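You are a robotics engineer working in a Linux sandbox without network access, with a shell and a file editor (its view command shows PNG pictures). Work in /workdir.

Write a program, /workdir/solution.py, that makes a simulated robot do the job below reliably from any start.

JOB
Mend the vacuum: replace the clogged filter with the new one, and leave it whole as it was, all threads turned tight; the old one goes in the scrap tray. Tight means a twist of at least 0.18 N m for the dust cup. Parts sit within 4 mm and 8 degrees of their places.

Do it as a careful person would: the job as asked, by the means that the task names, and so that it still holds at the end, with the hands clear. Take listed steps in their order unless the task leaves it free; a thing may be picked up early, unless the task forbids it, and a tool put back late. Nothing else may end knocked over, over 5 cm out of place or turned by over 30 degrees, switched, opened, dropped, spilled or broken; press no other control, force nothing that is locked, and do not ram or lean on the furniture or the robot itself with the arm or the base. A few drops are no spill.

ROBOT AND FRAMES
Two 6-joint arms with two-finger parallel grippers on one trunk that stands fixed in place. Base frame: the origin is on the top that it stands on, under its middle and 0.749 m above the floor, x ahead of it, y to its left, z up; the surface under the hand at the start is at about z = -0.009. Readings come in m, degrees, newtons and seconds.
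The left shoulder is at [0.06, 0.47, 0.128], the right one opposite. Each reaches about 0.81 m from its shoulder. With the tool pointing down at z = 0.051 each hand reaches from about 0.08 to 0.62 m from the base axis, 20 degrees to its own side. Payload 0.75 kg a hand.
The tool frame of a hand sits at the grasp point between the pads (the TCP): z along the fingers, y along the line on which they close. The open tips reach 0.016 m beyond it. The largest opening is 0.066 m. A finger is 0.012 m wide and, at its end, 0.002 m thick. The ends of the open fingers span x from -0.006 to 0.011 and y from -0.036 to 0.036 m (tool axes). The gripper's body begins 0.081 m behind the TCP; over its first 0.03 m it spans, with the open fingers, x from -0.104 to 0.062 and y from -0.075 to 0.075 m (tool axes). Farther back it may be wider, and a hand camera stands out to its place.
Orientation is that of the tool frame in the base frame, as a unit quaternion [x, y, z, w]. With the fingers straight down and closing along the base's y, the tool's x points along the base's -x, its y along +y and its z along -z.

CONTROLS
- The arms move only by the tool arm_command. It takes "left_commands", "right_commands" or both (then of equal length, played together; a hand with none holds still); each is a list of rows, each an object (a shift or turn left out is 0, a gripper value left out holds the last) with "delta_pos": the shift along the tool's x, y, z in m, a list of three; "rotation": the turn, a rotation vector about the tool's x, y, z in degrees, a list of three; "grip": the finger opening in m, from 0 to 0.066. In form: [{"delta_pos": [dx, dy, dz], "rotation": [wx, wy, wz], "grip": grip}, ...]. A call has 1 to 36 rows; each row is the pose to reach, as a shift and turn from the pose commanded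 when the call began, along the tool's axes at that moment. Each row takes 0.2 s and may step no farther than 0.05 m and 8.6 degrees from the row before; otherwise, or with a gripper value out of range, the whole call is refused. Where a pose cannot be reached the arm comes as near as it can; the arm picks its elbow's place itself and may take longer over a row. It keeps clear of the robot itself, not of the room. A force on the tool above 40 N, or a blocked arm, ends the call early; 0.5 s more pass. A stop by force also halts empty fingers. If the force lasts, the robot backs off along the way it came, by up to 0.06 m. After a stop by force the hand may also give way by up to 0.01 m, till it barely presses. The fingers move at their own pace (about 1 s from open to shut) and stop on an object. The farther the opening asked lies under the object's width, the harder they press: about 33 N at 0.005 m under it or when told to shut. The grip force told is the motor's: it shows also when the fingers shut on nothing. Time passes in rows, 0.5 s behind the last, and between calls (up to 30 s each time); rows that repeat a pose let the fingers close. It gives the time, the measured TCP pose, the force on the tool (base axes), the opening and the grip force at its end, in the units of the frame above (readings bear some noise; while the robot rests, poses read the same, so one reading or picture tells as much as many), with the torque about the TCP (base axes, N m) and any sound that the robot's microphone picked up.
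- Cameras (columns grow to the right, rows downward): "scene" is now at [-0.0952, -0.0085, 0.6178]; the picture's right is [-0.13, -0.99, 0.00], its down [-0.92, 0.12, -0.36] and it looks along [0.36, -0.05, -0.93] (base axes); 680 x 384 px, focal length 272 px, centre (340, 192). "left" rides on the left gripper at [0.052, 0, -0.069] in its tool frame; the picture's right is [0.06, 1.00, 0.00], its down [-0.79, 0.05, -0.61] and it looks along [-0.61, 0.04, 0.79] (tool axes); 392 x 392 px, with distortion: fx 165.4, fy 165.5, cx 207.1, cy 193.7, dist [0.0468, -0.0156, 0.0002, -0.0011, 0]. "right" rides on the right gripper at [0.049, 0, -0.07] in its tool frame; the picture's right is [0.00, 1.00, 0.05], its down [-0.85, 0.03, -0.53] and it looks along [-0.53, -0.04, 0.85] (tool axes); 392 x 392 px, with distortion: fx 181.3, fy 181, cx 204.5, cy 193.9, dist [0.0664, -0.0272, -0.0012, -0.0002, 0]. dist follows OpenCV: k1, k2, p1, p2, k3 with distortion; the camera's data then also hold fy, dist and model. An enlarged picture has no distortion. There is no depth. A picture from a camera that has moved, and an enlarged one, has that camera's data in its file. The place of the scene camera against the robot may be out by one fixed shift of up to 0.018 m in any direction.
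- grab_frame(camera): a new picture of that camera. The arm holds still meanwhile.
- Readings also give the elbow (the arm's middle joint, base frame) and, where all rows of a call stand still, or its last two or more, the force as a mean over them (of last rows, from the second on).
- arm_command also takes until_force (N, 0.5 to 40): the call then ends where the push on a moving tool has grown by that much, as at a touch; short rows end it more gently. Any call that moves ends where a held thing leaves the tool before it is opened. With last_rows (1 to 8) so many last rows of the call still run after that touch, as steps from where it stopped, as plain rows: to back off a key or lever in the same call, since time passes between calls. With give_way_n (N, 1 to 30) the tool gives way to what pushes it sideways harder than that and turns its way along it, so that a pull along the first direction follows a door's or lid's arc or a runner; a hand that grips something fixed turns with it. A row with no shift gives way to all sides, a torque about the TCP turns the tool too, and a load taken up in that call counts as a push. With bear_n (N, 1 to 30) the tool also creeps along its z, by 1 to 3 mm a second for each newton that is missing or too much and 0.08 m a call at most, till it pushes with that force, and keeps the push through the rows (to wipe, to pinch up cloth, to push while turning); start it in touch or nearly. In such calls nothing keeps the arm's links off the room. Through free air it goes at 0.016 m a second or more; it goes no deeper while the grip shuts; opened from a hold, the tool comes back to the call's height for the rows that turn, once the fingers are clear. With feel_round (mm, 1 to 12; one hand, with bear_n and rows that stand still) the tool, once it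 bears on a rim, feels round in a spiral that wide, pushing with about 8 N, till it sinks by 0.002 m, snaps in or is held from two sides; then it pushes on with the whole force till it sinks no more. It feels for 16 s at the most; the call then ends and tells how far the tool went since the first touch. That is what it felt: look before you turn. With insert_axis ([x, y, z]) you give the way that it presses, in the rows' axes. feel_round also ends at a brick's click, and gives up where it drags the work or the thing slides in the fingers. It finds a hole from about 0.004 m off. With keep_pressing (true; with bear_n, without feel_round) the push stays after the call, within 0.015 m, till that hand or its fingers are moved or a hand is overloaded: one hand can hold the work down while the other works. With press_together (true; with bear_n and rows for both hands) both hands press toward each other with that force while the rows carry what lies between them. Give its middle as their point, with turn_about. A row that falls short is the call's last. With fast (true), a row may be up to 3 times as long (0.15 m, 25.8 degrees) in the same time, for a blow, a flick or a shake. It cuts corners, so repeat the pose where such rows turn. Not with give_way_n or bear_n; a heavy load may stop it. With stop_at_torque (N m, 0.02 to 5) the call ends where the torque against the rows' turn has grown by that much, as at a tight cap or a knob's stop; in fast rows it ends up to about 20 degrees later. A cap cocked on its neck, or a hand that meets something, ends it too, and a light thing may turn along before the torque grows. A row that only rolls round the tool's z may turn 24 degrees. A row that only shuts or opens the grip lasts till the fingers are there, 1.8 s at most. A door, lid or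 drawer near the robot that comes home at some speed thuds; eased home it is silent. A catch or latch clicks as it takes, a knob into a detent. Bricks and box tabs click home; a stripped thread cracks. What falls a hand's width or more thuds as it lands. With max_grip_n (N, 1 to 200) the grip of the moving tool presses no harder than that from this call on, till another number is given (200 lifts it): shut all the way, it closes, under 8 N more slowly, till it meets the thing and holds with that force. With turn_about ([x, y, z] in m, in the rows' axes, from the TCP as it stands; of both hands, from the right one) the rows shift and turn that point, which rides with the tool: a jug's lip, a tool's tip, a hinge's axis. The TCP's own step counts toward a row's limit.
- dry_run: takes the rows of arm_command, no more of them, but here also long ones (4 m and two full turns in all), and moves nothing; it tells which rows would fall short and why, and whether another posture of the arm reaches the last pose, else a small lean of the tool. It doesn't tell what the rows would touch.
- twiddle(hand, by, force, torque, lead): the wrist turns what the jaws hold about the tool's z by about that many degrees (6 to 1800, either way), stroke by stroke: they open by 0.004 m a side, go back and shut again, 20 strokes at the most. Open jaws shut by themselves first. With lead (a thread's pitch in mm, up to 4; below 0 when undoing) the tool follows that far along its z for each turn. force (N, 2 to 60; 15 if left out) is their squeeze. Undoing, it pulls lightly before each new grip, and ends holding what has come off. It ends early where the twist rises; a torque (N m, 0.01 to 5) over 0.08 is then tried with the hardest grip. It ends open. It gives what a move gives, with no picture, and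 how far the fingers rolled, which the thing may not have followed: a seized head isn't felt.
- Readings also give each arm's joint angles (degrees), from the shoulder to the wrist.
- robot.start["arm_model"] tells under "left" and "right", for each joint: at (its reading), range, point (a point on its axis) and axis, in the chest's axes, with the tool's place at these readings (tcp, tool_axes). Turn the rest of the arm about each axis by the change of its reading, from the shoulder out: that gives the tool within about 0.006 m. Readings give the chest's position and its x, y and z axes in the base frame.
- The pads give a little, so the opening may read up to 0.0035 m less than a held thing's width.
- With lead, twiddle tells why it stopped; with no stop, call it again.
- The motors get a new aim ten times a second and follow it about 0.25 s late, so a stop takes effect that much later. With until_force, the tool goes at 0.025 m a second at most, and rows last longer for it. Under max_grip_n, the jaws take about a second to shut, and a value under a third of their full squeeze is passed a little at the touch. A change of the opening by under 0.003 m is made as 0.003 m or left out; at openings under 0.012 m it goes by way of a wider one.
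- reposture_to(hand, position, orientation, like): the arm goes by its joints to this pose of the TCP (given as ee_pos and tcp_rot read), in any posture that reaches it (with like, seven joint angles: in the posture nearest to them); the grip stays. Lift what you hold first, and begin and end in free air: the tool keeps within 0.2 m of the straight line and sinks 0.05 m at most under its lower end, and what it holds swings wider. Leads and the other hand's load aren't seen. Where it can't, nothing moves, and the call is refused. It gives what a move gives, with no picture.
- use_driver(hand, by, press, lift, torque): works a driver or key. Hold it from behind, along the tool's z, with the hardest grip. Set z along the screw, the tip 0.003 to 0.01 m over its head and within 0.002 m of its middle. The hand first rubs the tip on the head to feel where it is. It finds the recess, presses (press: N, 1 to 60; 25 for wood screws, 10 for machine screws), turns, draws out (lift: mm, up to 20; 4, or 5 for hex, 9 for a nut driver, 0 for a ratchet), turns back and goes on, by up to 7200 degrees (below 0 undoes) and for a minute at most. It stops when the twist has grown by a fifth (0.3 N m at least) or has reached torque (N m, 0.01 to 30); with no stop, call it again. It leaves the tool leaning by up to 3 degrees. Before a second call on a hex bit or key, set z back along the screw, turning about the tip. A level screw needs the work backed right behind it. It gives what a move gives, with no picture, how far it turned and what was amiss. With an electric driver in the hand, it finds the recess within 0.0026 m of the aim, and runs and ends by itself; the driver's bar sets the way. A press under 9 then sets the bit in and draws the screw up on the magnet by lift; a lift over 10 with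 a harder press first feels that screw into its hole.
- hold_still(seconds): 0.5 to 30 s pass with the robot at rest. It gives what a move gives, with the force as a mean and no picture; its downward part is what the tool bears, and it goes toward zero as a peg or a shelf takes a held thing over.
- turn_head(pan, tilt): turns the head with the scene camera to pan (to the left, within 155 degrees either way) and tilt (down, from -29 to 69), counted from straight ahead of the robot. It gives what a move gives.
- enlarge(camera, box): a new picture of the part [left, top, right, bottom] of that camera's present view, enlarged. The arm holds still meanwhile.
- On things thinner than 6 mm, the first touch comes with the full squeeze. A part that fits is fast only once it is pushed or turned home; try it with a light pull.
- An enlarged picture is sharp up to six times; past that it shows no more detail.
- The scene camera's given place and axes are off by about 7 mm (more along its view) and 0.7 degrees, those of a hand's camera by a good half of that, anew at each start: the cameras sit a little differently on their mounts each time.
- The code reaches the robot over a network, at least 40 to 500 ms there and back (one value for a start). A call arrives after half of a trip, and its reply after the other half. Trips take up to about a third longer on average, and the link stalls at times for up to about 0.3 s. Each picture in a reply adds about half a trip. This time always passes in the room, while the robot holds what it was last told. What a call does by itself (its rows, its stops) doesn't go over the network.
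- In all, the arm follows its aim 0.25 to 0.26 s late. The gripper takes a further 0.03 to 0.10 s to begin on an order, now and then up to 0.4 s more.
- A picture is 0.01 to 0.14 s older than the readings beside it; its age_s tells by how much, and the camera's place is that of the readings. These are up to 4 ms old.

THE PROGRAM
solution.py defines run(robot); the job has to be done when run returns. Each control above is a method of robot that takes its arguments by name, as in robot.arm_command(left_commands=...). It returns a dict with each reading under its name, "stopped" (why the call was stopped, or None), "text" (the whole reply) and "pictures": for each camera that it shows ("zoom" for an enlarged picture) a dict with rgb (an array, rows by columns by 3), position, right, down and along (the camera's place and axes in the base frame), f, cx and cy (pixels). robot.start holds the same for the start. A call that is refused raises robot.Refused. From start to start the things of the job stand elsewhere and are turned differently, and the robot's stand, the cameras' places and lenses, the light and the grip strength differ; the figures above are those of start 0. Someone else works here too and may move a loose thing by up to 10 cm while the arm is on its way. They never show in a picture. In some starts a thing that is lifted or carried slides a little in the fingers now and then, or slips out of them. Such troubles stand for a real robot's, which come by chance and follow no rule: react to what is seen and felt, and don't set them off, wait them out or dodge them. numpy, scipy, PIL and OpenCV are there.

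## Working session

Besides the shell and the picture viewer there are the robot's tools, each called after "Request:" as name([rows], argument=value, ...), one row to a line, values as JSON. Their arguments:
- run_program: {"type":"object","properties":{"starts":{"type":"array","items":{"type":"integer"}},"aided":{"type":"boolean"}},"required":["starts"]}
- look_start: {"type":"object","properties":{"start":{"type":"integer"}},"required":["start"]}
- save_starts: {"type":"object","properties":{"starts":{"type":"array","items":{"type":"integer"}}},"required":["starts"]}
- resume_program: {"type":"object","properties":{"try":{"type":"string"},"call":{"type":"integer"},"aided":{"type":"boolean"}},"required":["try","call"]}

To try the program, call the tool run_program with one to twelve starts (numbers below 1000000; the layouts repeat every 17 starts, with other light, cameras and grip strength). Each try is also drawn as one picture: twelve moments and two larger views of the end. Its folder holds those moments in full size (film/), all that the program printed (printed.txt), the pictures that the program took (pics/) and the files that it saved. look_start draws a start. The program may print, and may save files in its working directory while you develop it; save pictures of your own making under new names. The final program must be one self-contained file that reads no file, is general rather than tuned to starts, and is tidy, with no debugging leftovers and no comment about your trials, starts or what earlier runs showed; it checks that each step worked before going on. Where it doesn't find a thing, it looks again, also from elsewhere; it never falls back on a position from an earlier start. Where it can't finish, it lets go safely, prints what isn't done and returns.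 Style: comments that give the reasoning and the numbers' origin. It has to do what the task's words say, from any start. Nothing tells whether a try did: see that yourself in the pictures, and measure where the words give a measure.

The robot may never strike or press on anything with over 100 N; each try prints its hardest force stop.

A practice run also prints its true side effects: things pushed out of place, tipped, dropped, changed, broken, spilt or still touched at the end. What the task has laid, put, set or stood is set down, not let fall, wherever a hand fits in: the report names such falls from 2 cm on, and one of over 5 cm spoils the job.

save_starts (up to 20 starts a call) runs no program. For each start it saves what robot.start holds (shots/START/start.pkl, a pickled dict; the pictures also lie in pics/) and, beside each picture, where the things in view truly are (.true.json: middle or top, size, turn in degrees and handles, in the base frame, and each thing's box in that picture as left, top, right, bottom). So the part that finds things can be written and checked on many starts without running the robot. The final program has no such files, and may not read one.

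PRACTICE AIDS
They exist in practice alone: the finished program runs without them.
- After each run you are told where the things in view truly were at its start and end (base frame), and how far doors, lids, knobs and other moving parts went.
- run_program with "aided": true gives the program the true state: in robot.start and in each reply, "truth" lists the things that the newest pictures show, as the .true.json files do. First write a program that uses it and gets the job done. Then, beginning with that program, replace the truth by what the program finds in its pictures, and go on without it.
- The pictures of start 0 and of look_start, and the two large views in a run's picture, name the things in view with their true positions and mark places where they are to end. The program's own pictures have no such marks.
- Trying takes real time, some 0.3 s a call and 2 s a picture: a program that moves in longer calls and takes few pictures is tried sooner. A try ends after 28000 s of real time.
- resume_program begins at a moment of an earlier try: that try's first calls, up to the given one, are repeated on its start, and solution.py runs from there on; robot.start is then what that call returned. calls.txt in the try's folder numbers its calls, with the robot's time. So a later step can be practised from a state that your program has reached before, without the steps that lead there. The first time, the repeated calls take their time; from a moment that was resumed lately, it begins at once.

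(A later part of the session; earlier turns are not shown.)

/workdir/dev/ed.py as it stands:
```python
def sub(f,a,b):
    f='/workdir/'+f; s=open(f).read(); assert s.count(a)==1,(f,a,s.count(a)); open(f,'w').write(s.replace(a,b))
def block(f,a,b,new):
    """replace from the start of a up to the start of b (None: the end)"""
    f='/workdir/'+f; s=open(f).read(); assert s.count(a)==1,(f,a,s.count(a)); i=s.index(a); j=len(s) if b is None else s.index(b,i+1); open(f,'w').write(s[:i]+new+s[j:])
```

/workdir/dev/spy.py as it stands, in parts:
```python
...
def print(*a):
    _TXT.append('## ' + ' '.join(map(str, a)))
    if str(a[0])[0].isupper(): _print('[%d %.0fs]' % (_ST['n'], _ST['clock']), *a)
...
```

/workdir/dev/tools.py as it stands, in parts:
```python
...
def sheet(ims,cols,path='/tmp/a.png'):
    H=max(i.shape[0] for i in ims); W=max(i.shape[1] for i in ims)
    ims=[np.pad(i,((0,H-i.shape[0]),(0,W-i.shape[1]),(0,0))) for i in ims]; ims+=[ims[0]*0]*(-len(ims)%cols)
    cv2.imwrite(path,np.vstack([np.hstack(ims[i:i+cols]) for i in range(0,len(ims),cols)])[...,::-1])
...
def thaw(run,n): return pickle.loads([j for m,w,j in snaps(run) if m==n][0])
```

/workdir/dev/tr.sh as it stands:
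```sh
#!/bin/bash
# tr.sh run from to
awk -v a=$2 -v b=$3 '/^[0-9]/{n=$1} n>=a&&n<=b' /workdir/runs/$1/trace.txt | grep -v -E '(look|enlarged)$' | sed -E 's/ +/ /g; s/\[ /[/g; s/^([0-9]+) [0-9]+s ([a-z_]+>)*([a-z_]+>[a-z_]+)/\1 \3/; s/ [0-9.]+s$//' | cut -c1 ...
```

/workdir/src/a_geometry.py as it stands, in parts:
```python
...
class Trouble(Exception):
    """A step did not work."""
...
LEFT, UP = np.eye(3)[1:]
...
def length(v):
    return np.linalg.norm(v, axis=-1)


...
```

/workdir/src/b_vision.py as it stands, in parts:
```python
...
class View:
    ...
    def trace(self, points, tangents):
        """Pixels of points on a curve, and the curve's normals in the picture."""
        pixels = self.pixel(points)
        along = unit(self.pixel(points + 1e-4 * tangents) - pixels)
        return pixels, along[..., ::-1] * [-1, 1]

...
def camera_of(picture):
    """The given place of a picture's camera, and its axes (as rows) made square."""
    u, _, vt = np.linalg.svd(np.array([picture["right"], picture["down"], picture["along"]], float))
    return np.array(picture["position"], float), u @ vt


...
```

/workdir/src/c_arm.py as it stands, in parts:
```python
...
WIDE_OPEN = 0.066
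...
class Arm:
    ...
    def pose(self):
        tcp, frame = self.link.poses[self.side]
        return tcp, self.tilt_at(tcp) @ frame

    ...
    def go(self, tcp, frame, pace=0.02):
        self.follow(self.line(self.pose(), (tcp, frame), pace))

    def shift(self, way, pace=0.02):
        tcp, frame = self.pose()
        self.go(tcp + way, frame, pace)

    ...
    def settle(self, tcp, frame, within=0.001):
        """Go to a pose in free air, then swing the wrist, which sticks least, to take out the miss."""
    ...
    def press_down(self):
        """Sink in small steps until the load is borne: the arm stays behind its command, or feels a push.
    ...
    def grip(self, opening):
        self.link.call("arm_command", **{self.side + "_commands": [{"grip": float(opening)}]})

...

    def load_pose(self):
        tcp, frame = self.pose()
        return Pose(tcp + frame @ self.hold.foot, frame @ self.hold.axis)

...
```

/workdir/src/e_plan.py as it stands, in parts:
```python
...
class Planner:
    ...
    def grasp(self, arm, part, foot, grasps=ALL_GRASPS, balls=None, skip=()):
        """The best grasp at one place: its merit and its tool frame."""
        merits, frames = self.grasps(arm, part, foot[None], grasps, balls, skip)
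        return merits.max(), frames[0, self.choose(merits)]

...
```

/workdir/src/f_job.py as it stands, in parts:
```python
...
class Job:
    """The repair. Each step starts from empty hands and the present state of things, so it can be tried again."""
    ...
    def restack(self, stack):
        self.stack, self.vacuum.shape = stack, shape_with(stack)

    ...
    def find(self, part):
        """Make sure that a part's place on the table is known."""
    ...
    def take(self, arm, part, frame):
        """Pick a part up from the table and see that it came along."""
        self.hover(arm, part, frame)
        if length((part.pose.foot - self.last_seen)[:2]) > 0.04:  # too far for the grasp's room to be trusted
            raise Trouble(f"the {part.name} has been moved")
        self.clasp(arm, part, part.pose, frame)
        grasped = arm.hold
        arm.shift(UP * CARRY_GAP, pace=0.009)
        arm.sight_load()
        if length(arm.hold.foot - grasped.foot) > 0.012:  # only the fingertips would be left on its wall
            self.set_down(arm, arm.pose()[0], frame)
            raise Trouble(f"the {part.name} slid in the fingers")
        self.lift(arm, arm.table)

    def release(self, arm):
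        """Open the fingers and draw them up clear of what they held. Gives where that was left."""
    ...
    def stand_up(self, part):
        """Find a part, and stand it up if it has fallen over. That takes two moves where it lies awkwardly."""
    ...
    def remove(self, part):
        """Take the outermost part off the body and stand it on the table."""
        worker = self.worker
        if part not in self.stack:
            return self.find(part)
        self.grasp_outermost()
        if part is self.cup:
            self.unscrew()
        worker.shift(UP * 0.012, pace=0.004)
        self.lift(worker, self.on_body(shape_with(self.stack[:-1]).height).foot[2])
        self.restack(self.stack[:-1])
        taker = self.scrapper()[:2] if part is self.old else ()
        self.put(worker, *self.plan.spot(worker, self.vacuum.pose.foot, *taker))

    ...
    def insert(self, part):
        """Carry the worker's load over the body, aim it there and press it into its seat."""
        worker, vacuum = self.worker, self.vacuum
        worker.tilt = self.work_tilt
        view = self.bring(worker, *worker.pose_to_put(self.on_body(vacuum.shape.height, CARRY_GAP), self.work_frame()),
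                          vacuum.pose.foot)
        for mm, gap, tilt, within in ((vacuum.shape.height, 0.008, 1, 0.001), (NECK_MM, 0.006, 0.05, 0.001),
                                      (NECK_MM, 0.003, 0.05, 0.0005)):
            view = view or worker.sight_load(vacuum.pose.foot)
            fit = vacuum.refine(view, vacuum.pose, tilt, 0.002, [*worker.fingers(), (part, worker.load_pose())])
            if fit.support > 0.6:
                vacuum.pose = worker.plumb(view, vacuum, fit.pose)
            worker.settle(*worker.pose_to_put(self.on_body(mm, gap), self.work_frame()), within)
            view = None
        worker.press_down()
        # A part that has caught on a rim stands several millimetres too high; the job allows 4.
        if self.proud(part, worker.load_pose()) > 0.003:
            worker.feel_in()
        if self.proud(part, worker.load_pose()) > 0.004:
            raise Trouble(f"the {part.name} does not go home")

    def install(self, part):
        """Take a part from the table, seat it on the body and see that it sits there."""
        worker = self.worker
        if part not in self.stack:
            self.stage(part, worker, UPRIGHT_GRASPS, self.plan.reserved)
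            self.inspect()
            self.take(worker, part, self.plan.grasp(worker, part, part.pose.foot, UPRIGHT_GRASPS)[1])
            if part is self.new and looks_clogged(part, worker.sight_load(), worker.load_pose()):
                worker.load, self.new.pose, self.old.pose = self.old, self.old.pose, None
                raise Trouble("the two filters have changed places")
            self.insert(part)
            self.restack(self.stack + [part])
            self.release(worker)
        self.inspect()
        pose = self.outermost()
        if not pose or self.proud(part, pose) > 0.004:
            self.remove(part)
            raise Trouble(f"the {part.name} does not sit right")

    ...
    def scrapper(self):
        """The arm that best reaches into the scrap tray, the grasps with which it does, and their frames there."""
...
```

```bash
cd /workdir; for r in 036_start112 048_start112; do echo == $r; dev/tr.sh $r 18 75 150 | grep -v NONE | head -16; done; cat > /tmp/y3.py <<'E'
exec(open('/workdir/dev/tools.py').read())
j=thaw('048_start112',657)
for p in j.bench.parts: print(p.name,p.pose)
for a in j.arms: print(a.side,j.plan.grasp(a,j.new,j.new.pose.foot,balls=())[0])
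E
python3 /tmp/y3.py
```

```text
== 036_start112
18 search>overview
 fit vacuum: q0.85 foot [310.3 -246.3 23.6] d [-17.7 9.7 29.6] ax [-0.3 0.1]
20 search>overview
 fit vacuum: q0.86 foot [329.9 -257.9 -6. ] d [9.9 -5.9 -0. ] ax [-0.3 0.1]
22 search>overview
29 lookouts>travel r [248.8 -322.7 326.1] F[4 2 -1] T0.01 w66.1 g0 {leaflet [498 -51 123] t0 y-79.0}
 fit new filter: q0.95 foot [399.8 -329.2 -13.6] d [19.8 -1.2 -7.6] ax [1.2 -0.8]
33 rest>travel r [300.8 -469.4 329.8] F[-8 2 -11] T0.03 w66.1 g0
34 hover>travel r [331.1 -257.4 230.1] F[-10 -8 -6] T-0.01 w66.1 g0
 fit vacuum: q0.83 foot [318.9 -260.5 -5.5] d [-11. -2.6 0.5] ax [0.2 0. ]
36 hover>go r [320.3 -260. 219.2] F[13 8 5] T0.06 w66.1 g0
 fit vacuum: q0.82 foot [319.6 -261. -5. ] d [-0.3 -0.5 0.6] ax [0.1 -0. ]
38 hover>travel r [320.2 -261.9 229.1] F[0 -1 -9] T0.04 w66.1 g0
 fit vacuum: q0.84 foot [320.3 -261. -5.5] d [0.3 -0. -0.5] ax [-0.1 -0. ]
41 clasp>go r [319.9 -260.9 163.5] F[1 1 6] T-0.04 w66.1 g0
 fit vacuum: q0.80 foot [319.9 -261.4 -5.4] d [-0.2 -0.3 0.2] ax [0. 0.]
== 048_start112
 fit vacuum: q0.84 foot [310.3 -246.2 23.7] d [-21.7 9.8 29.7] ax [-0.3 0.1]
19 search>overview
 fit vacuum: q0.86 foot [330.2 -257.9 -6.2] d [10.2 -5.9 -0.2] ax [-0.3 0.1]
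21 search>overview
46 lookouts>travel r [247.9 -322.2 328.5] F[-1 -3 -9] T0.08 w66.1 g0 {leaflet [498 -51 123] t0 y-79.0}
 fit new filter: q0.95 foot [399.7 -329.5 -14.3] d [19.7 -1.5 -8.3] ax [1.2 -0.7]
49 rest>travel r [300.5 -469.6 330.2] F[-8 1 -11] T0.0 w66.1 g0
50 hover>travel r [330.8 -256.7 230. ] F[-9 -8 -7] T-0.05 w66.1 g0
 fit vacuum: q0.86 foot [318.6 -260. -5.5] d [-11.5 -2.2 0.5] ax [0.3 -0. ]
53 hover>go r [320.2 -259.3 219.6] F[11 9 4] T0.02 w66.1 g0
 fit vacuum: q0.83 foot [319.6 -261.1 -5.5] d [-0.2 -1. 0.1] ax [0.1 0.1]
55 hover>travel r [319. -259.9 227.8] F[0 1 -7] T0.05 w66.1 g0
 fit vacuum: q0.84 foot [320.3 -261. -5.7] d [0.5 -0.1 -0.2] ax [-0.1 -0. ]
57 clasp>settle r [320.2 -261.9 228.1] F[1 1 -8] T-0.03 w66.1 g0
58 clasp>go r [321.1 -260.4 161.9] F[0 1 6] T-0.01 w66.1 g0
 fit vacuum: q0.85 foot [320. -261. -5.5] d [0. 0. 0.1] ax [0. -0.]
vacuum Pose(foot=array([ 0.3093, -0.1978, -0.0043]), axis=array([0., 0., 1.]))
dust cup Pose(foot=array([ 0.3599, -0.307 ,  0.0215]), axis=array([ 0.9996, -0.0276, -0.0057]))
cage Pose(foot=array([ 0.1339, -0.2194,  0.0148]), axis=array([ 0.7913, -0.6112, -0.019 ]))
clogged filter Pose(foot=array([ 0.0588, -0.0975, -0.0068]), axis=array([0., 0., 1.]))
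new filter Pose(foot=array([ 0.4071, -0.3339, -0.0108]), axis=array([0., 0., 1.]))
left -1.0
right -0.01791783732117909
```

```bash
cd /workdir; python3 - <<'E'
exec(open('/workdir/dev/ed.py').read())
sub('src/f_job.py','''        if part not in self.stack:
            return self.find(part)
''','''        if part not in self.stack:  # it came off in a try that went wrong afterwards
            return self.stand_up(part)
''')
E
./build.sh; awk 'length>120{print FILENAME": "FNR}' solution.py; python3 -m pyflakes solution.py 2>&1 | head; grep -n -E "print\(|open\(|truth|_spy|_LOG|pickle" solution.py; grep -n -i -E "\b(start [0-9]|run [0-9]|trial|earlier run)" solution.py; cp solution.py /tmp/solution_049.py; rm -rf /tmp/src049; cp -r src /tmp/src049
```

```text
1998 solution.py
python3.13: No module named pyflakes
1981:                print(f"Trouble: {trouble}.")
1994:            print("Not done: " + "; ".join(step[0] for step in steps) + ".")
```

Request:
run_program(starts=[340,341,342,343,344,345,346,347,348,349,350,351])

```text
start 340: the program ran to its end; ended at 735 s after 426 calls; force stops 0; side effects: none; picture: runs/049_start340/film.png
truly, at the start (base frame, m): vacuum body middle [0.078, 0.271, 0.038], turned 139.0 degrees; new filter middle [0.064, 0.133, 0.015], turned -154.0 degrees; steel filter cage middle [0.078, 0.271, 0.108], turned 139.0 degrees; dust cup middle [0.078, 0.271, 0.127], turned -139.0 degrees; clogged filter middle [0.078, 0.271, 0.101], turned 139.0 degrees; scrap tray inside top [0.081, -0.281, -0.005], turned 94.0 degrees; scrap tray middle [0.081, -0.281, 0.005], turned 94.0 degrees
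truly, at the end (base frame, m): vacuum body middle [0.079, 0.275, 0.038], turned 140.0 degrees; new filter middle [0.079, 0.275, 0.101], turned 41.0 degrees; steel filter cage middle [0.08, 0.276, 0.108], turned 133.0 degrees; dust cup middle [0.079, 0.275, 0.126], turned -78.0 degrees; clogged filter middle [0.068, -0.273, 0.019], turned -129.0 degrees; scrap tray inside top [0.081, -0.279, -0.005], turned 94.0 degrees; scrap tray middle [0.081, -0.279, 0.005], turned 94.0 degrees

start 341: the program ran to its end; ended at 681 s after 392 calls; force stops 0; side effects: none; picture: runs/049_start341/film.png
truly, at the start (base frame, m): vacuum body middle [0.204, -0.076, 0.048], turned -118.0 degrees; new filter middle [0.153, -0.208, 0.023], turned 69.0 degrees; steel filter cage middle [0.204, -0.076, 0.12], turned -118.0 degrees; dust cup middle [0.204, -0.076, 0.139], turned -118.0 degrees; clogged filter middle [0.204, -0.076, 0.113], turned -118.0 degrees; scrap tray inside top [0.115, 0.217, 0.003], turned -89.0 degrees; vacuum leaflet middle [0.353, 0.049, 0.129], turned -79.0 degrees
truly, at the end (base frame, m): vacuum body middle [0.202, -0.077, 0.048], turned -118.0 degrees; new filter middle [0.202, -0.077, 0.113], turned 41.0 degrees; steel filter cage middle [0.201, -0.076, 0.12], turned -124.0 degrees; dust cup middle [0.202, -0.077, 0.139], turned -90.0 degrees; clogged filter middle [0.111, 0.217, 0.027], turned -139.0 degrees; scrap tray inside top [0.115, 0.217, 0.003], turned -89.0 degrees; scrap tray middle [0.115, 0.217, 0.012], turned -89.0 degrees; vacuum leaflet middle [0.353, 0.049, 0.129], turned -79.0 degrees

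start 342: the program ran to its end; ended at 790 s after 439 calls; force stops 0; side effects: none; picture: runs/049_start342/film.png
truly, at the start (base frame, m): vacuum body middle [0.174, -0.064, 0.04], turned -87.0 degrees; new filter middle [0.072, -0.117, 0.016], turned 15.0 degrees; steel filter cage middle [0.174, -0.064, 0.112], turned -87.0 degrees; dust cup middle [0.174, -0.064, 0.132], turned 39.0 degrees; clogged filter middle [0.174, -0.064, 0.105], turned -87.0 degrees; scrap tray inside top [0.437, 0.265, -0.005], turned -130.0 degrees; vacuum leaflet middle [0.39, -0.083, 0.119], turned -102.0 degrees; scrap tray middle [0.437, 0.265, 0.005], turned -130.0 degrees
truly, at the end (base frame, m): vacuum body middle [0.175, -0.066, 0.04], turned -87.0 degrees; new filter middle [0.175, -0.066, 0.105], turned 90.0 degrees; steel filter cage middle [0.174, -0.066, 0.112], turned -91.0 degrees; dust cup middle [0.175, -0.066, 0.131], turned 96.0 degrees; clogged filter middle [0.428, 0.257, 0.02], turned -33.0 degrees; scrap tray inside top [0.437, 0.265, -0.005], turned -130.0 degrees; vacuum leaflet middle [0.39, -0.083, 0.119], turned -102.0 degrees; scrap tray middle [0.437, 0.265, 0.005], turned -130.0 degrees
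Trouble: the dust cup slipped out of the fingers.

start 343: the program ran to its end; ended at 757 s after 409 calls; force stops 0; side effects: none; picture: runs/049_start343/film.png
truly, at the start (base frame, m): vacuum body middle [0.316, -0.107, 0.041], turned -144.0 degrees; new filter middle [0.491, -0.3, 0.016], turned 160.0 degrees; steel filter cage middle [0.316, -0.107, 0.113], turned -144.0 degrees; dust cup middle [0.316, -0.107, 0.131], turned -144.0 degrees; clogged filter middle [0.316, -0.107, 0.106], turned -144.0 degrees; scrap tray inside top [0.198, 0.318, -0.005], turned -126.0 degrees; vacuum leaflet middle [0.529, 0.063, 0.124], turned -91.0 degrees; scrap tray middle [0.198, 0.318, 0.005], turned -126.0 degrees
truly, at the end (base frame, m): vacuum body middle [0.319, -0.107, 0.041], turned -143.0 degrees; new filter middle [0.32, -0.106, 0.106], turned -107.0 degrees; steel filter cage middle [0.32, -0.107, 0.113], turned -148.0 degrees; dust cup middle [0.319, -0.107, 0.131], turned -167.0 degrees; clogged filter middle [0.197, 0.314, 0.02], turned -138.0 degrees; scrap tray inside top [0.198, 0.318, -0.005], turned -126.0 degrees; scrap tray middle [0.198, 0.318, 0.005], turned -126.0 degrees

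start 344: the program ran to its end; ended at 689 s after 412 calls; force stops 0; side effects: none; picture: runs/049_start344/film.png
truly, at the start (base frame, m): vacuum body middle [0.232, -0.108, 0.047], turned -89.0 degrees; new filter middle [0.371, 0.039, 0.023], turned 118.0 degrees; steel filter cage middle [0.232, -0.108, 0.118], turned -89.0 degrees; dust cup middle [0.232, -0.108, 0.137], turned -11.0 degrees; clogged filter middle [0.232, -0.108, 0.111], turned -89.0 degrees; scrap tray inside top [0.301, 0.373, 0.003], turned -76.0 degrees; vacuum leaflet middle [0.524, 0.115, 0.129], turned -80.0 degrees; scrap tray middle [0.301, 0.373, 0.013], turned -76.0 degrees
truly, at the end (base frame, m): vacuum body middle [0.231, -0.109, 0.047], turned -90.0 degrees; new filter middle [0.232, -0.11, 0.111], turned 137.0 degrees; steel filter cage middle [0.232, -0.11, 0.118], turned -88.0 degrees; dust cup middle [0.231, -0.109, 0.137], turned 63.0 degrees; clogged filter middle [0.299, 0.367, 0.027], turned 35.0 degrees; scrap tray inside top [0.301, 0.373, 0.003], turned -76.0 degrees; scrap tray middle [0.301, 0.373, 0.013], turned -76.0 degrees

start 345: the program ran to its end; ended at 768 s after 369 calls; force stops 0; side effects: none; picture: runs/049_start345/film.png
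truly, at the start (base frame, m): vacuum body middle [0.362, -0.136, 0.042], turned -52.0 degrees; new filter middle [0.333, -0.333, 0.021], turned 89.0 degrees; steel filter cage middle [0.362, -0.136, 0.104], turned -52.0 degrees; dust cup middle [0.362, -0.136, 0.122], turned 95.0 degrees; clogged filter middle [0.362, -0.136, 0.098], turned -52.0 degrees; scrap tray inside top [0.241, 0.288, 0.003], turned -73.0 degrees; vacuum leaflet middle [0.54, 0.112, 0.122], turned -75.0 degrees; scrap tray middle [0.241, 0.288, 0.013], turned -73.0 degrees
truly, at the end (base frame, m): vacuum body middle [0.362, -0.135, 0.042], turned -52.0 degrees; new filter middle [0.362, -0.134, 0.098], turned 178.0 degrees; steel filter cage middle [0.361, -0.135, 0.104], turned -62.0 degrees; dust cup middle [0.362, -0.135, 0.121], turned 145.0 degrees; clogged filter middle [0.242, 0.289, 0.024], turned -50.0 degrees; scrap tray inside top [0.242, 0.287, 0.003], turned -73.0 degrees; scrap tray middle [0.242, 0.287, 0.013], turned -73.0 degrees

start 346: the program ran to its end; ended at 785 s after 385 calls; force stops 0; side effects: none; picture: runs/049_start346/film.png
truly, at the start (base frame, m): vacuum body middle [0.215, -0.2, 0.043], turned -71.0 degrees; new filter middle [0.377, -0.047, 0.02], turned -23.0 degrees; steel filter cage middle [0.215, -0.2, 0.113], turned -71.0 degrees; dust cup middle [0.215, -0.2, 0.133], turned 43.0 degrees; clogged filter middle [0.215, -0.2, 0.107], turned -71.0 degrees; scrap tray inside top [0.264, 0.463, -0.001], turned -65.0 degrees; scrap tray middle [0.264, 0.463, 0.009], turned -65.0 degrees; vacuum leaflet middle [0.558, 0.072, 0.122], turned -75.0 degrees
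truly, at the end (base frame, m): vacuum body middle [0.215, -0.2, 0.043], turned -70.0 degrees; new filter middle [0.215, -0.2, 0.107], turned -26.0 degrees; steel filter cage middle [0.216, -0.2, 0.113], turned -61.0 degrees; dust cup middle [0.215, -0.2, 0.132], turned 104.0 degrees; clogged filter middle [0.262, 0.456, 0.023], turned -148.0 degrees; scrap tray inside top [0.266, 0.462, -0.001], turned -65.0 degrees; scrap tray middle [0.266, 0.462, 0.009], turned -65.0 degrees

start 347: the program ran to its end; ended at 838 s after 418 calls; force stops 0; side effects: none; picture: runs/049_start347/film.png
truly, at the start (base frame, m): vacuum body middle [0.056, -0.216, 0.045], turned -33.0 degrees; new filter middle [0.239, -0.402, 0.022], turned 95.0 degrees; steel filter cage middle [0.056, -0.216, 0.115], turned -33.0 degrees; dust cup middle [0.056, -0.216, 0.133], turned -33.0 degrees; scrap tray inside top [0.221, 0.178, 0.002], turned -128.0 degrees; vacuum leaflet middle [0.439, -0.232, 0.123], turned -100.0 degrees; scrap tray middle [0.221, 0.178, 0.012], turned -128.0 degrees
truly, at the end (base frame, m): vacuum body middle [0.055, -0.217, 0.045], turned -32.0 degrees; steel filter cage middle [0.055, -0.217, 0.115], turned -33.0 degrees; dust cup middle [0.055, -0.217, 0.133], turned -19.0 degrees; clogged filter middle [0.209, 0.164, 0.025], turned -103.0 degrees; vacuum leaflet middle [0.439, -0.232, 0.123], turned -100.0 degrees; scrap tray middle [0.221, 0.176, 0.012], turned -128.0 degrees

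start 348: the program ran to its end; ended at 805 s after 467 calls; force stops 0; side effects: none; picture: runs/049_start348/film.png
truly, at the start (base frame, m): vacuum body middle [0.136, -0.286, 0.035], turned -172.0 degrees; new filter middle [0.166, 0.082, 0.013], turned -111.0 degrees; steel filter cage middle [0.136, -0.286, 0.102], turned -172.0 degrees; dust cup middle [0.136, -0.286, 0.119], turned -172.0 degrees; clogged filter middle [0.136, -0.286, 0.095], turned -172.0 degrees; scrap tray inside top [0.313, 0.34, -0.006], turned -109.0 degrees; scrap tray middle [0.313, 0.34, 0.004], turned -109.0 degrees
truly, at the end (base frame, m): vacuum body middle [0.137, -0.287, 0.035], turned -172.0 degrees; new filter middle [0.138, -0.287, 0.095], turned -63.0 degrees; steel filter cage middle [0.137, -0.287, 0.102], turned -169.0 degrees; dust cup middle [0.137, -0.287, 0.119], turned -131.0 degrees; clogged filter middle [0.307, 0.333, 0.017], turned -178.0 degrees; scrap tray inside top [0.314, 0.34, -0.006], turned -109.0 degrees; scrap tray middle [0.314, 0.34, 0.004], turned -109.0 degrees

start 349: the program ran to its end; ended at 737 s after 445 calls; force stops 0; side effects: none; picture: runs/049_start349/film.png
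truly, at the start (base frame, m): vacuum body middle [0.259, -0.031, 0.039], turned -55.0 degrees; new filter middle [0.19, -0.461, 0.017], turned 54.0 degrees; steel filter cage middle [0.259, -0.031, 0.102], turned -55.0 degrees; dust cup middle [0.259, -0.031, 0.118], turned -55.0 degrees; scrap tray inside top [0.358, 0.288, 0.0], turned -96.0 degrees; vacuum leaflet middle [0.517, -0.146, 0.121], turned -100.0 degrees; scrap tray middle [0.358, 0.288, 0.009], turned -96.0 degrees
truly, at the end (base frame, m): vacuum body middle [0.256, -0.034, 0.039], turned -56.0 degrees; new filter middle [0.256, -0.035, 0.096], turned 154.0 degrees; steel filter cage middle [0.256, -0.034, 0.102], turned -59.0 degrees; dust cup middle [0.256, -0.034, 0.118], turned -82.0 degrees; clogged filter middle [0.354, 0.28, 0.021], turned -3.0 degrees; scrap tray inside top [0.359, 0.288, 0.0], turned -96.0 degrees; scrap tray middle [0.359, 0.288, 0.009], turned -96.0 degrees

start 350: the program ran to its end; ended at 711 s after 439 calls; force stops 0; side effects: none; picture: runs/049_start350/film.png
truly, at the start (base frame, m): vacuum body middle [0.321, -0.26, 0.043], turned -95.0 degrees; new filter middle [0.407, -0.326, 0.019], turned -140.0 degrees; steel filter cage middle [0.321, -0.26, 0.114], turned -95.0 degrees; dust cup middle [0.321, -0.26, 0.132], turned -95.0 degrees; clogged filter middle [0.321, -0.26, 0.107], turned -95.0 degrees; scrap tray inside top [0.134, 0.255, -0.001], turned -91.0 degrees; vacuum leaflet middle [0.498, -0.051, 0.123], turned -79.0 degrees; scrap tray middle [0.134, 0.255, 0.009], turned -91.0 degrees
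truly, at the end (base frame, m): vacuum body middle [0.321, -0.26, 0.043], turned -95.0 degrees; new filter middle [0.321, -0.26, 0.107], turned -111.0 degrees; steel filter cage middle [0.32, -0.26, 0.114], turned -87.0 degrees; dust cup middle [0.321, -0.26, 0.132], turned -66.0 degrees; clogged filter middle [0.132, 0.252, 0.023], turned -96.0 degrees; scrap tray inside top [0.135, 0.255, -0.001], turned -91.0 degrees; scrap tray middle [0.135, 0.255, 0.009], turned -91.0 degrees

start 351: the program ran to its end; ended at 825 s after 449 calls; force stops 0; side effects: none; picture: runs/049_start351/film.png
truly, at the start (base frame, m): vacuum body middle [0.306, -0.255, 0.04], turned -122.0 degrees; new filter middle [0.286, -0.068, 0.017], turned -24.0 degrees; steel filter cage middle [0.306, -0.255, 0.108], turned -122.0 degrees; dust cup middle [0.306, -0.255, 0.126], turned -45.0 degrees; clogged filter middle [0.306, -0.255, 0.101], turned -122.0 degrees; scrap tray inside top [0.258, 0.075, -0.003], turned 166.0 degrees
truly, at the end (base frame, m): vacuum body middle [0.308, -0.255, 0.04], turned -124.0 degrees; new filter middle [0.307, -0.255, 0.101], turned -48.0 degrees; steel filter cage middle [0.306, -0.255, 0.108], turned -137.0 degrees; dust cup middle [0.308, -0.255, 0.126], turned -124.0 degrees; clogged filter middle [0.259, 0.086, 0.021], turned -98.0 degrees; scrap tray inside top [0.259, 0.074, -0.003], turned 166.0 degrees
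```

View /workdir/runs/049_start342/film.png

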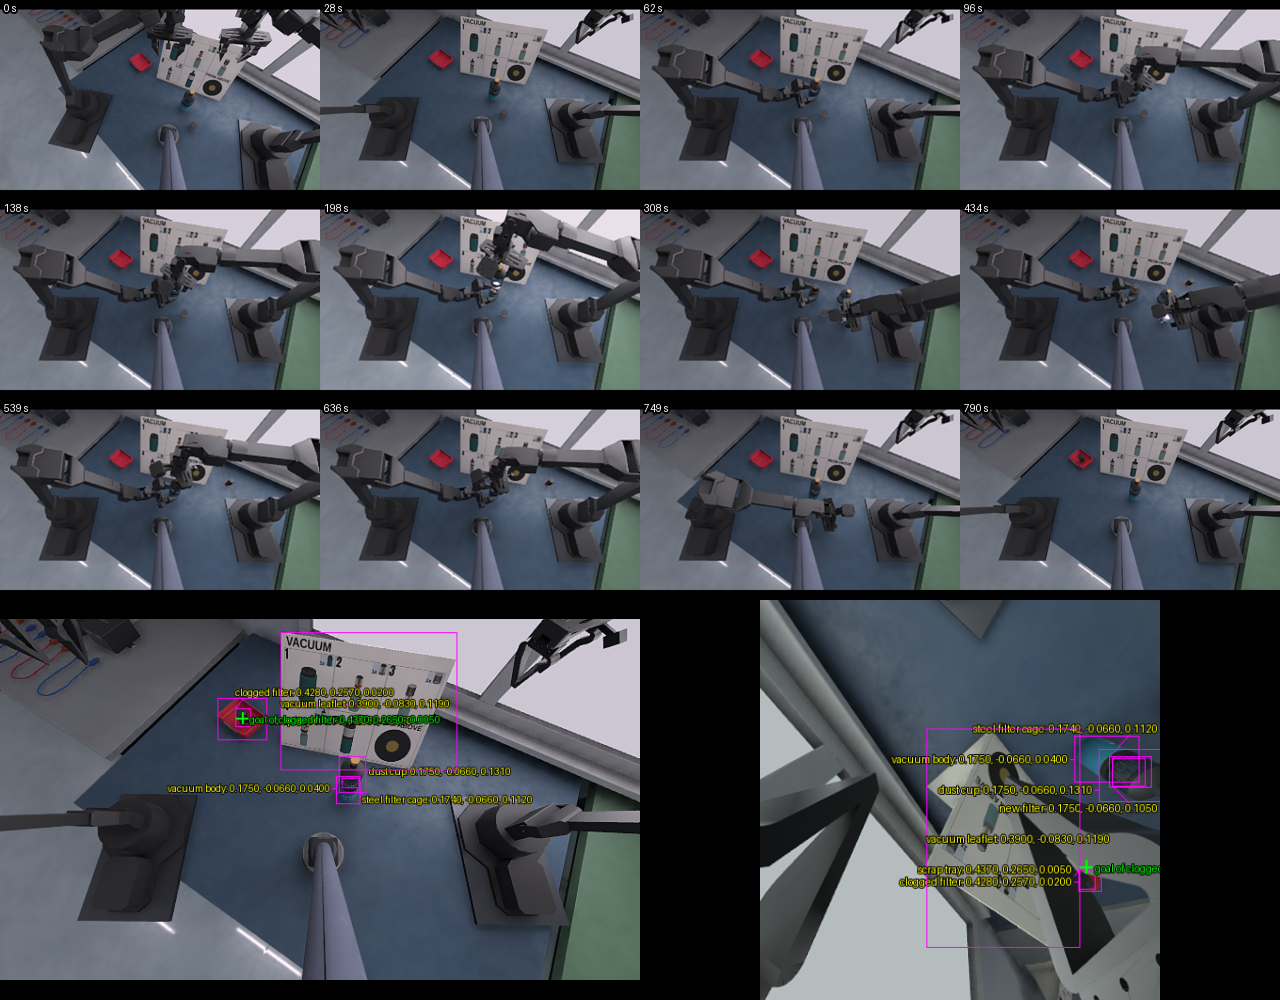

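```bash
cd /workdir; ls runs/049_start342; head -3 runs/049_start342/calls.txt; grep -v -E "arm_command$|enlarge$" runs/049_start342/calls.txt | tr '\n' ';'; echo; ls runs/049_start342/pics | grep png | tr '\n' ' ' | sed 's/_zoom.png//g' | cut -c1-1200
```

```text
calls.txt
film
film.png
pics
printed.txt
solution.py
1 1.2 s turn_head
2 1.4 s grab_frame
3 3.3 s reposture_to
1 1.2 s turn_head;2 1.4 s grab_frame;3 3.3 s reposture_to;10 16.6 s reposture_to;19 27.2 s grab_frame;20 28.2 s grab_frame;21 28.6 s grab_frame;23 30.1 s grab_frame;25 31.5 s grab_frame;28 41.4 s reposture_to;106 211.2 s reposture_to;107 212.1 s reposture_to;115 235.7 s reposture_to;117 240.7 s grab_frame;120 250.2 s reposture_to;304 522.8 s reposture_to;305 523.7 s reposture_to;361 636.8 s reposture_to;366 642.2 s reposture_to;379 670.0 s reposture_to;381 675.0 s grab_frame;427 769.2 s grab_frame;439 789.8 s grab_frame;
000_left.png 000_right.png 000_scene.png 002_scene.png 008 010 016 017 020 021 022_scene.png 023_scene.png 024_scene.png 025 026_scene.png 027 028_scene.png 029 035 039 040 042 051 054 055 056 060 063 064 120 122 125 126 129 146_scene.png 147 151 155 156 158 159 166 167 169 170 171 174 175 181 183 184 194 195 197 198 199 203 204 210 211 215 216 226 227 231 232 234 235 238 239 242 243 248 249 250 253 254 256 257 258 270 271 272 274 275 278 279 281 282 285 286 288 289 291 292 294 295 310 311 313 314 316 319 320 322 323 325 328 329 332 333 335 338 339 351 352 353 355 356 358 359 362 364 365 416 418 419 428_scene.png 430 431 434 438 439 442 443 454 458 460 461 463 470 471 474 475 476_scene.png 486 488_scene.png 
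```

```bash
cd /workdir; sed -n 96,119p runs/049_start342/calls.txt | tr '\n' ';'; python3 - <<'E'
exec(open('/workdir/dev/tools.py').read())
ims=[]
for n in (120,122,125,126,129,147):
    f='/workdir/runs/049_start342/pics/%03d_zoom'%n
    im=cv2.resize(cv2.imread(f+'.png')[...,::-1],(330,330)); im=(255*(im/255.)**.7).astype(np.uint8); cv2.putText(im,str(n),(3,14),0,.5,(255,255,0)); ims.append(im); print(n,json.load(open(f+'.json'))['position'])
sheet(ims,3)
E
```

```text
96 185.6 s enlarge;97 185.9 s enlarge;98 189.1 s arm_command;99 192.4 s arm_command;100 192.6 s enlarge;101 192.9 s enlarge;102 198.1 s arm_command;103 198.3 s enlarge;104 207.3 s arm_command;105 210.3 s arm_command;106 211.2 s reposture_to;107 212.1 s reposture_to;108 213.6 s arm_command;109 218.9 s arm_command;110 222.4 s arm_command;111 223.9 s arm_command;112 225.5 s arm_command;113 229.2 s arm_command;114 232.1 s arm_command;115 235.7 s reposture_to;116 240.4 s arm_command;117 240.7 s grab_frame;118 241.5 s enlarge;119 246.4 s arm_command;120 [0.2047, -0.095, 0.2145]
122 [0.2047, -0.095, 0.2146]
125 [0.2048, -0.0949, 0.2855]
126 [0.2048, -0.0949, 0.2855]
129 [0.2048, -0.0948, 0.3137]
147 [-0.0947, 0.0001, 0.6178]
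```

View /tmp/a.png

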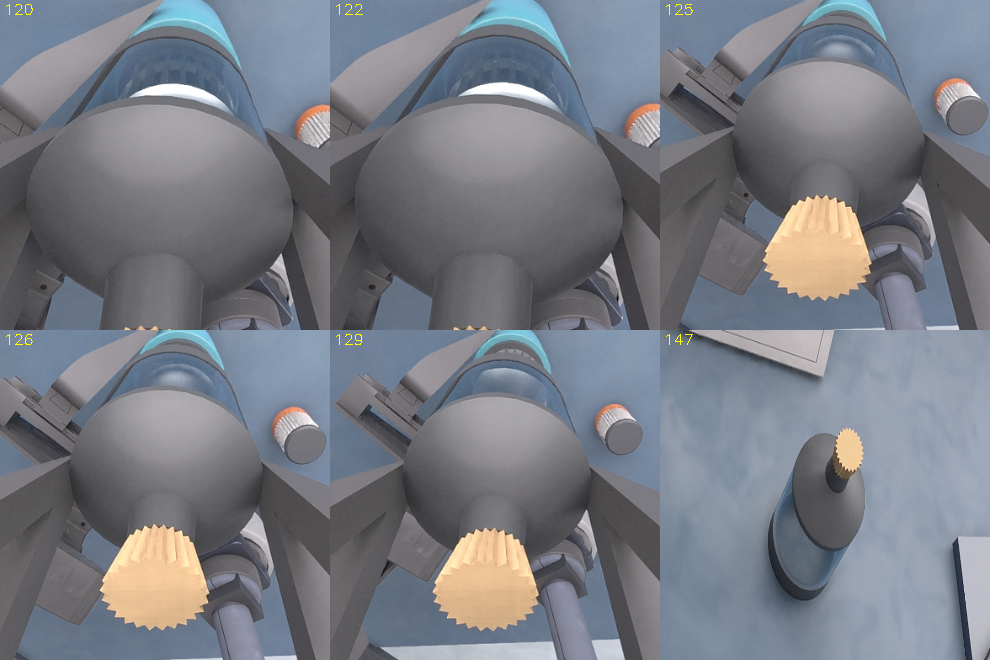

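```bash
cd /workdir; cat > /tmp/s4.py <<'E'
import glob,re,numpy as np,collections
D=collections.defaultdict(list)
for f in sorted(glob.glob('/workdir/runs/*/trace.txt')):
    r=f.split('/')[-2]
    if int(r[:3])<21: continue
    cur=None
    for l in list(open(f))+['9 9s x']:
        if l[0].isdigit():
            if cur and cur[2]:
                b=max(cur[2]); w=cur[1]
                D[b[2],'remove-lift' if 'remove>lift' in w or 'remove>sight' in w else 'take' if 'take' in w else 'bring' if 'bring' in w else 'other'].append((round(b[1],1),b[0],r,cur[0]))
            p=l.split(); cur=[p[0],p[2],[]] if len(p)>2 and 'sight_load' in p[2] else None
        m=re.match(r'\s+fit (.*): q([\d.]+) foot \[(.*)\] d \[(.*)\] ax',l)
        if m and cur: cur[2].append((float(m[2]),float(np.array(m[4].split(),float)[2]),m[1]))
for k,v in sorted(D.items()):
    print(k,len(v),'minq %.2f'%min(x[1] for x in v),[x for x in sorted(v) if x[0]<-5][:7])
E
python3 /tmp/s4.py
python3 - <<'E'
exec(open('/workdir/dev/ed.py').read())
sub('src/c_arm.py','''    def load_pose(self):
''','''    def has_slid(self, grasped):
        """Whether the load has slid so far from how it was grasped that little but the fingertips are left on it."""
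        return length(self.hold.foot - grasped.foot) > 0.012

    def load_pose(self):
''')
sub('src/f_job.py','''        if length(arm.hold.foot - grasped.foot) > 0.012:  # only the fingertips would be left on its wall
''','''        if arm.has_slid(grasped):
''')
sub('src/f_job.py','''        worker.shift(UP * 0.012, pace=0.004)
''','''        grasped = worker.hold
        worker.shift(UP * 0.012, pace=0.004)
''')
sub('src/f_job.py','''        taker = self.scrapper()[:2]''','''        if worker.has_slid(grasped) and not self.plan.retrying:  # the way back is shorter than that to the table
            self.insert(part)
            raise Trouble(f"the {part.name} slid in the fingers")
        taker = self.scrapper()[:2]''')
sub('src/f_job.py','''aim it there and press it into its seat."""''','''aim it there, press it into its seat and let it go."""''')
sub('src/f_job.py','''            raise Trouble(f"the {part.name} does not go home")
''','''            raise Trouble(f"the {part.name} does not go home")
        self.restack(self.stack + [part])
        self.release(worker)
''')
sub('src/f_job.py','''            self.insert(part)
            self.restack(self.stack + [part])
            self.release(worker)
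''','''            self.insert(part)
''')
E
cat > dev/slide.py <<'E'

_un0 = Job.unscrew; _SL = []
def _un1(self):
    _un0(self)
    if _SL: return
    _SL.append(1); w = self.worker; hold = w.hold
    d = np.random.default_rng(int(abs(self.link.robot.start["left_ee_pos"][0]) * 1e5)).uniform(0.022, 0.028) * self.cup.scale
    w.shift(-UP * 0.014, pace=0.004); w.press_down(); w.load = None; w.grip(WIDE_OPEN)
    tcp, frame = w.pose(); w.settle(tcp + UP * d, frame); w.grip(0); w.load, w.hold = self.cup, hold
    w.shift(UP * 0.02, pace=0.004); print("Slid", round(d, 4))
Job.unscrew = _un1
_att0 = Job.attempt
def _att1(self, step, *a):
    ok = _att0(self, step, *a)
    return ok and not (step.__name__ == "remove" and a[0] is self.cage)
Job.attempt = _att1
E
./build.sh dev dev/slide.py; awk 'length>120{print FILENAME": "FNR}' src/*.py
```

```text
('cage', 'bring') 208 minq 0.57 [(-15.2, 0.57, '048_start97', '821'), (-13.2, 0.7, '025_start62', '198'), (-6.4, 0.71, '045_start115', '581'), (-5.8, 0.74, '042_start318', '164'), (-5.2, 0.91, '048_start97', '650'), (-5.1, 0.86, '033_start86', '208')]
('cage', 'other') 108 minq 0.57 [(-8.5, 0.59, '045_start96', '892')]
('cage', 'remove-lift') 113 minq 0.64 []
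('cage', 'take') 159 minq 0.64 [(-15.4, 0.7, '045_start96', '954')]
('clogged filter', 'bring') 258 minq 0.68 [(-10.6, 0.79, '042_start108', '154'), (-8.3, 0.83, '048_start112', '640'), (-8.1, 0.85, '043_start108', '603'), (-7.7, 0.83, '039_start318', '209'), (-7.4, 0.87, '046_start63', '767'), (-5.2, 0.89, '046_start46', '288')]
('clogged filter', 'remove-lift') 111 minq 0.77 []
('clogged filter', 'take') 154 minq 0.68 []
('dust cup', 'bring') 180 minq 0.53 [(-40.7, 0.67, '021_start23', '81'), (-21.4, 0.72, '026_start75', '266'), (-5.3, 0.81, '043_start108', '103'), (-5.3, 0.82, '025_start55', '135')]
('dust cup', 'other') 195 minq 0.51 [(-19.7, 0.67, '033_start97', '123'), (-15.7, 0.51, '022_start20', '89'), (-9.1, 0.8, '023_start35', '118'), (-8.6, 0.77, '025_start62', '152')]
('dust cup', 'remove-lift') 115 minq 0.68 [(-24.6, 0.7, '033_start211', '130'), (-20.5, 0.73, '021_start23', '79'), (-17.3, 0.68, '025_start58', '130'), (-6.9, 0.69, '039_start318', '148')]
('dust cup', 'take') 134 minq 0.51 [(-21.3, 0.73, '023_start35', '266'), (-21.1, 0.79, '024_start51', '280'), (-7.1, 0.68, '046_start85', '514')]
('new filter', 'bring') 60 minq 0.72 [(-5.8, 0.93, '026_start76', '67')]
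('new filter', 'other') 31 minq 0.84 []
('new filter', 'take') 160 minq 0.70 []
('vacuum', 'bring') 365 minq 0.12 [(-27.5, 0.52, '025_start42', '43')]
('vacuum', 'other') 474 minq 0.07 [(-33.0, 0.78, '045_start85', '43'), (-31.1, 0.82, '045_start85', '45'), (-30.4, 0.89, '045_start85', '47'), (-28.9, 0.75, '045_start85', '41')]
('vacuum', 'take') 189 minq 0.10 [(-30.7, 0.8, '026_start85', '448'), (-30.4, 0.8, '024_start42', '486'), (-26.1, 0.82, '024_start42', '458'), (-25.5, 0.81, '025_start46', '45'), (-20.2, 0.83, '024_start46', '44'), (-20.0, 0.7, '021_start14', '40'), (-18.2, 0.69, '025_start63', '40')]
2108 solution.py
```

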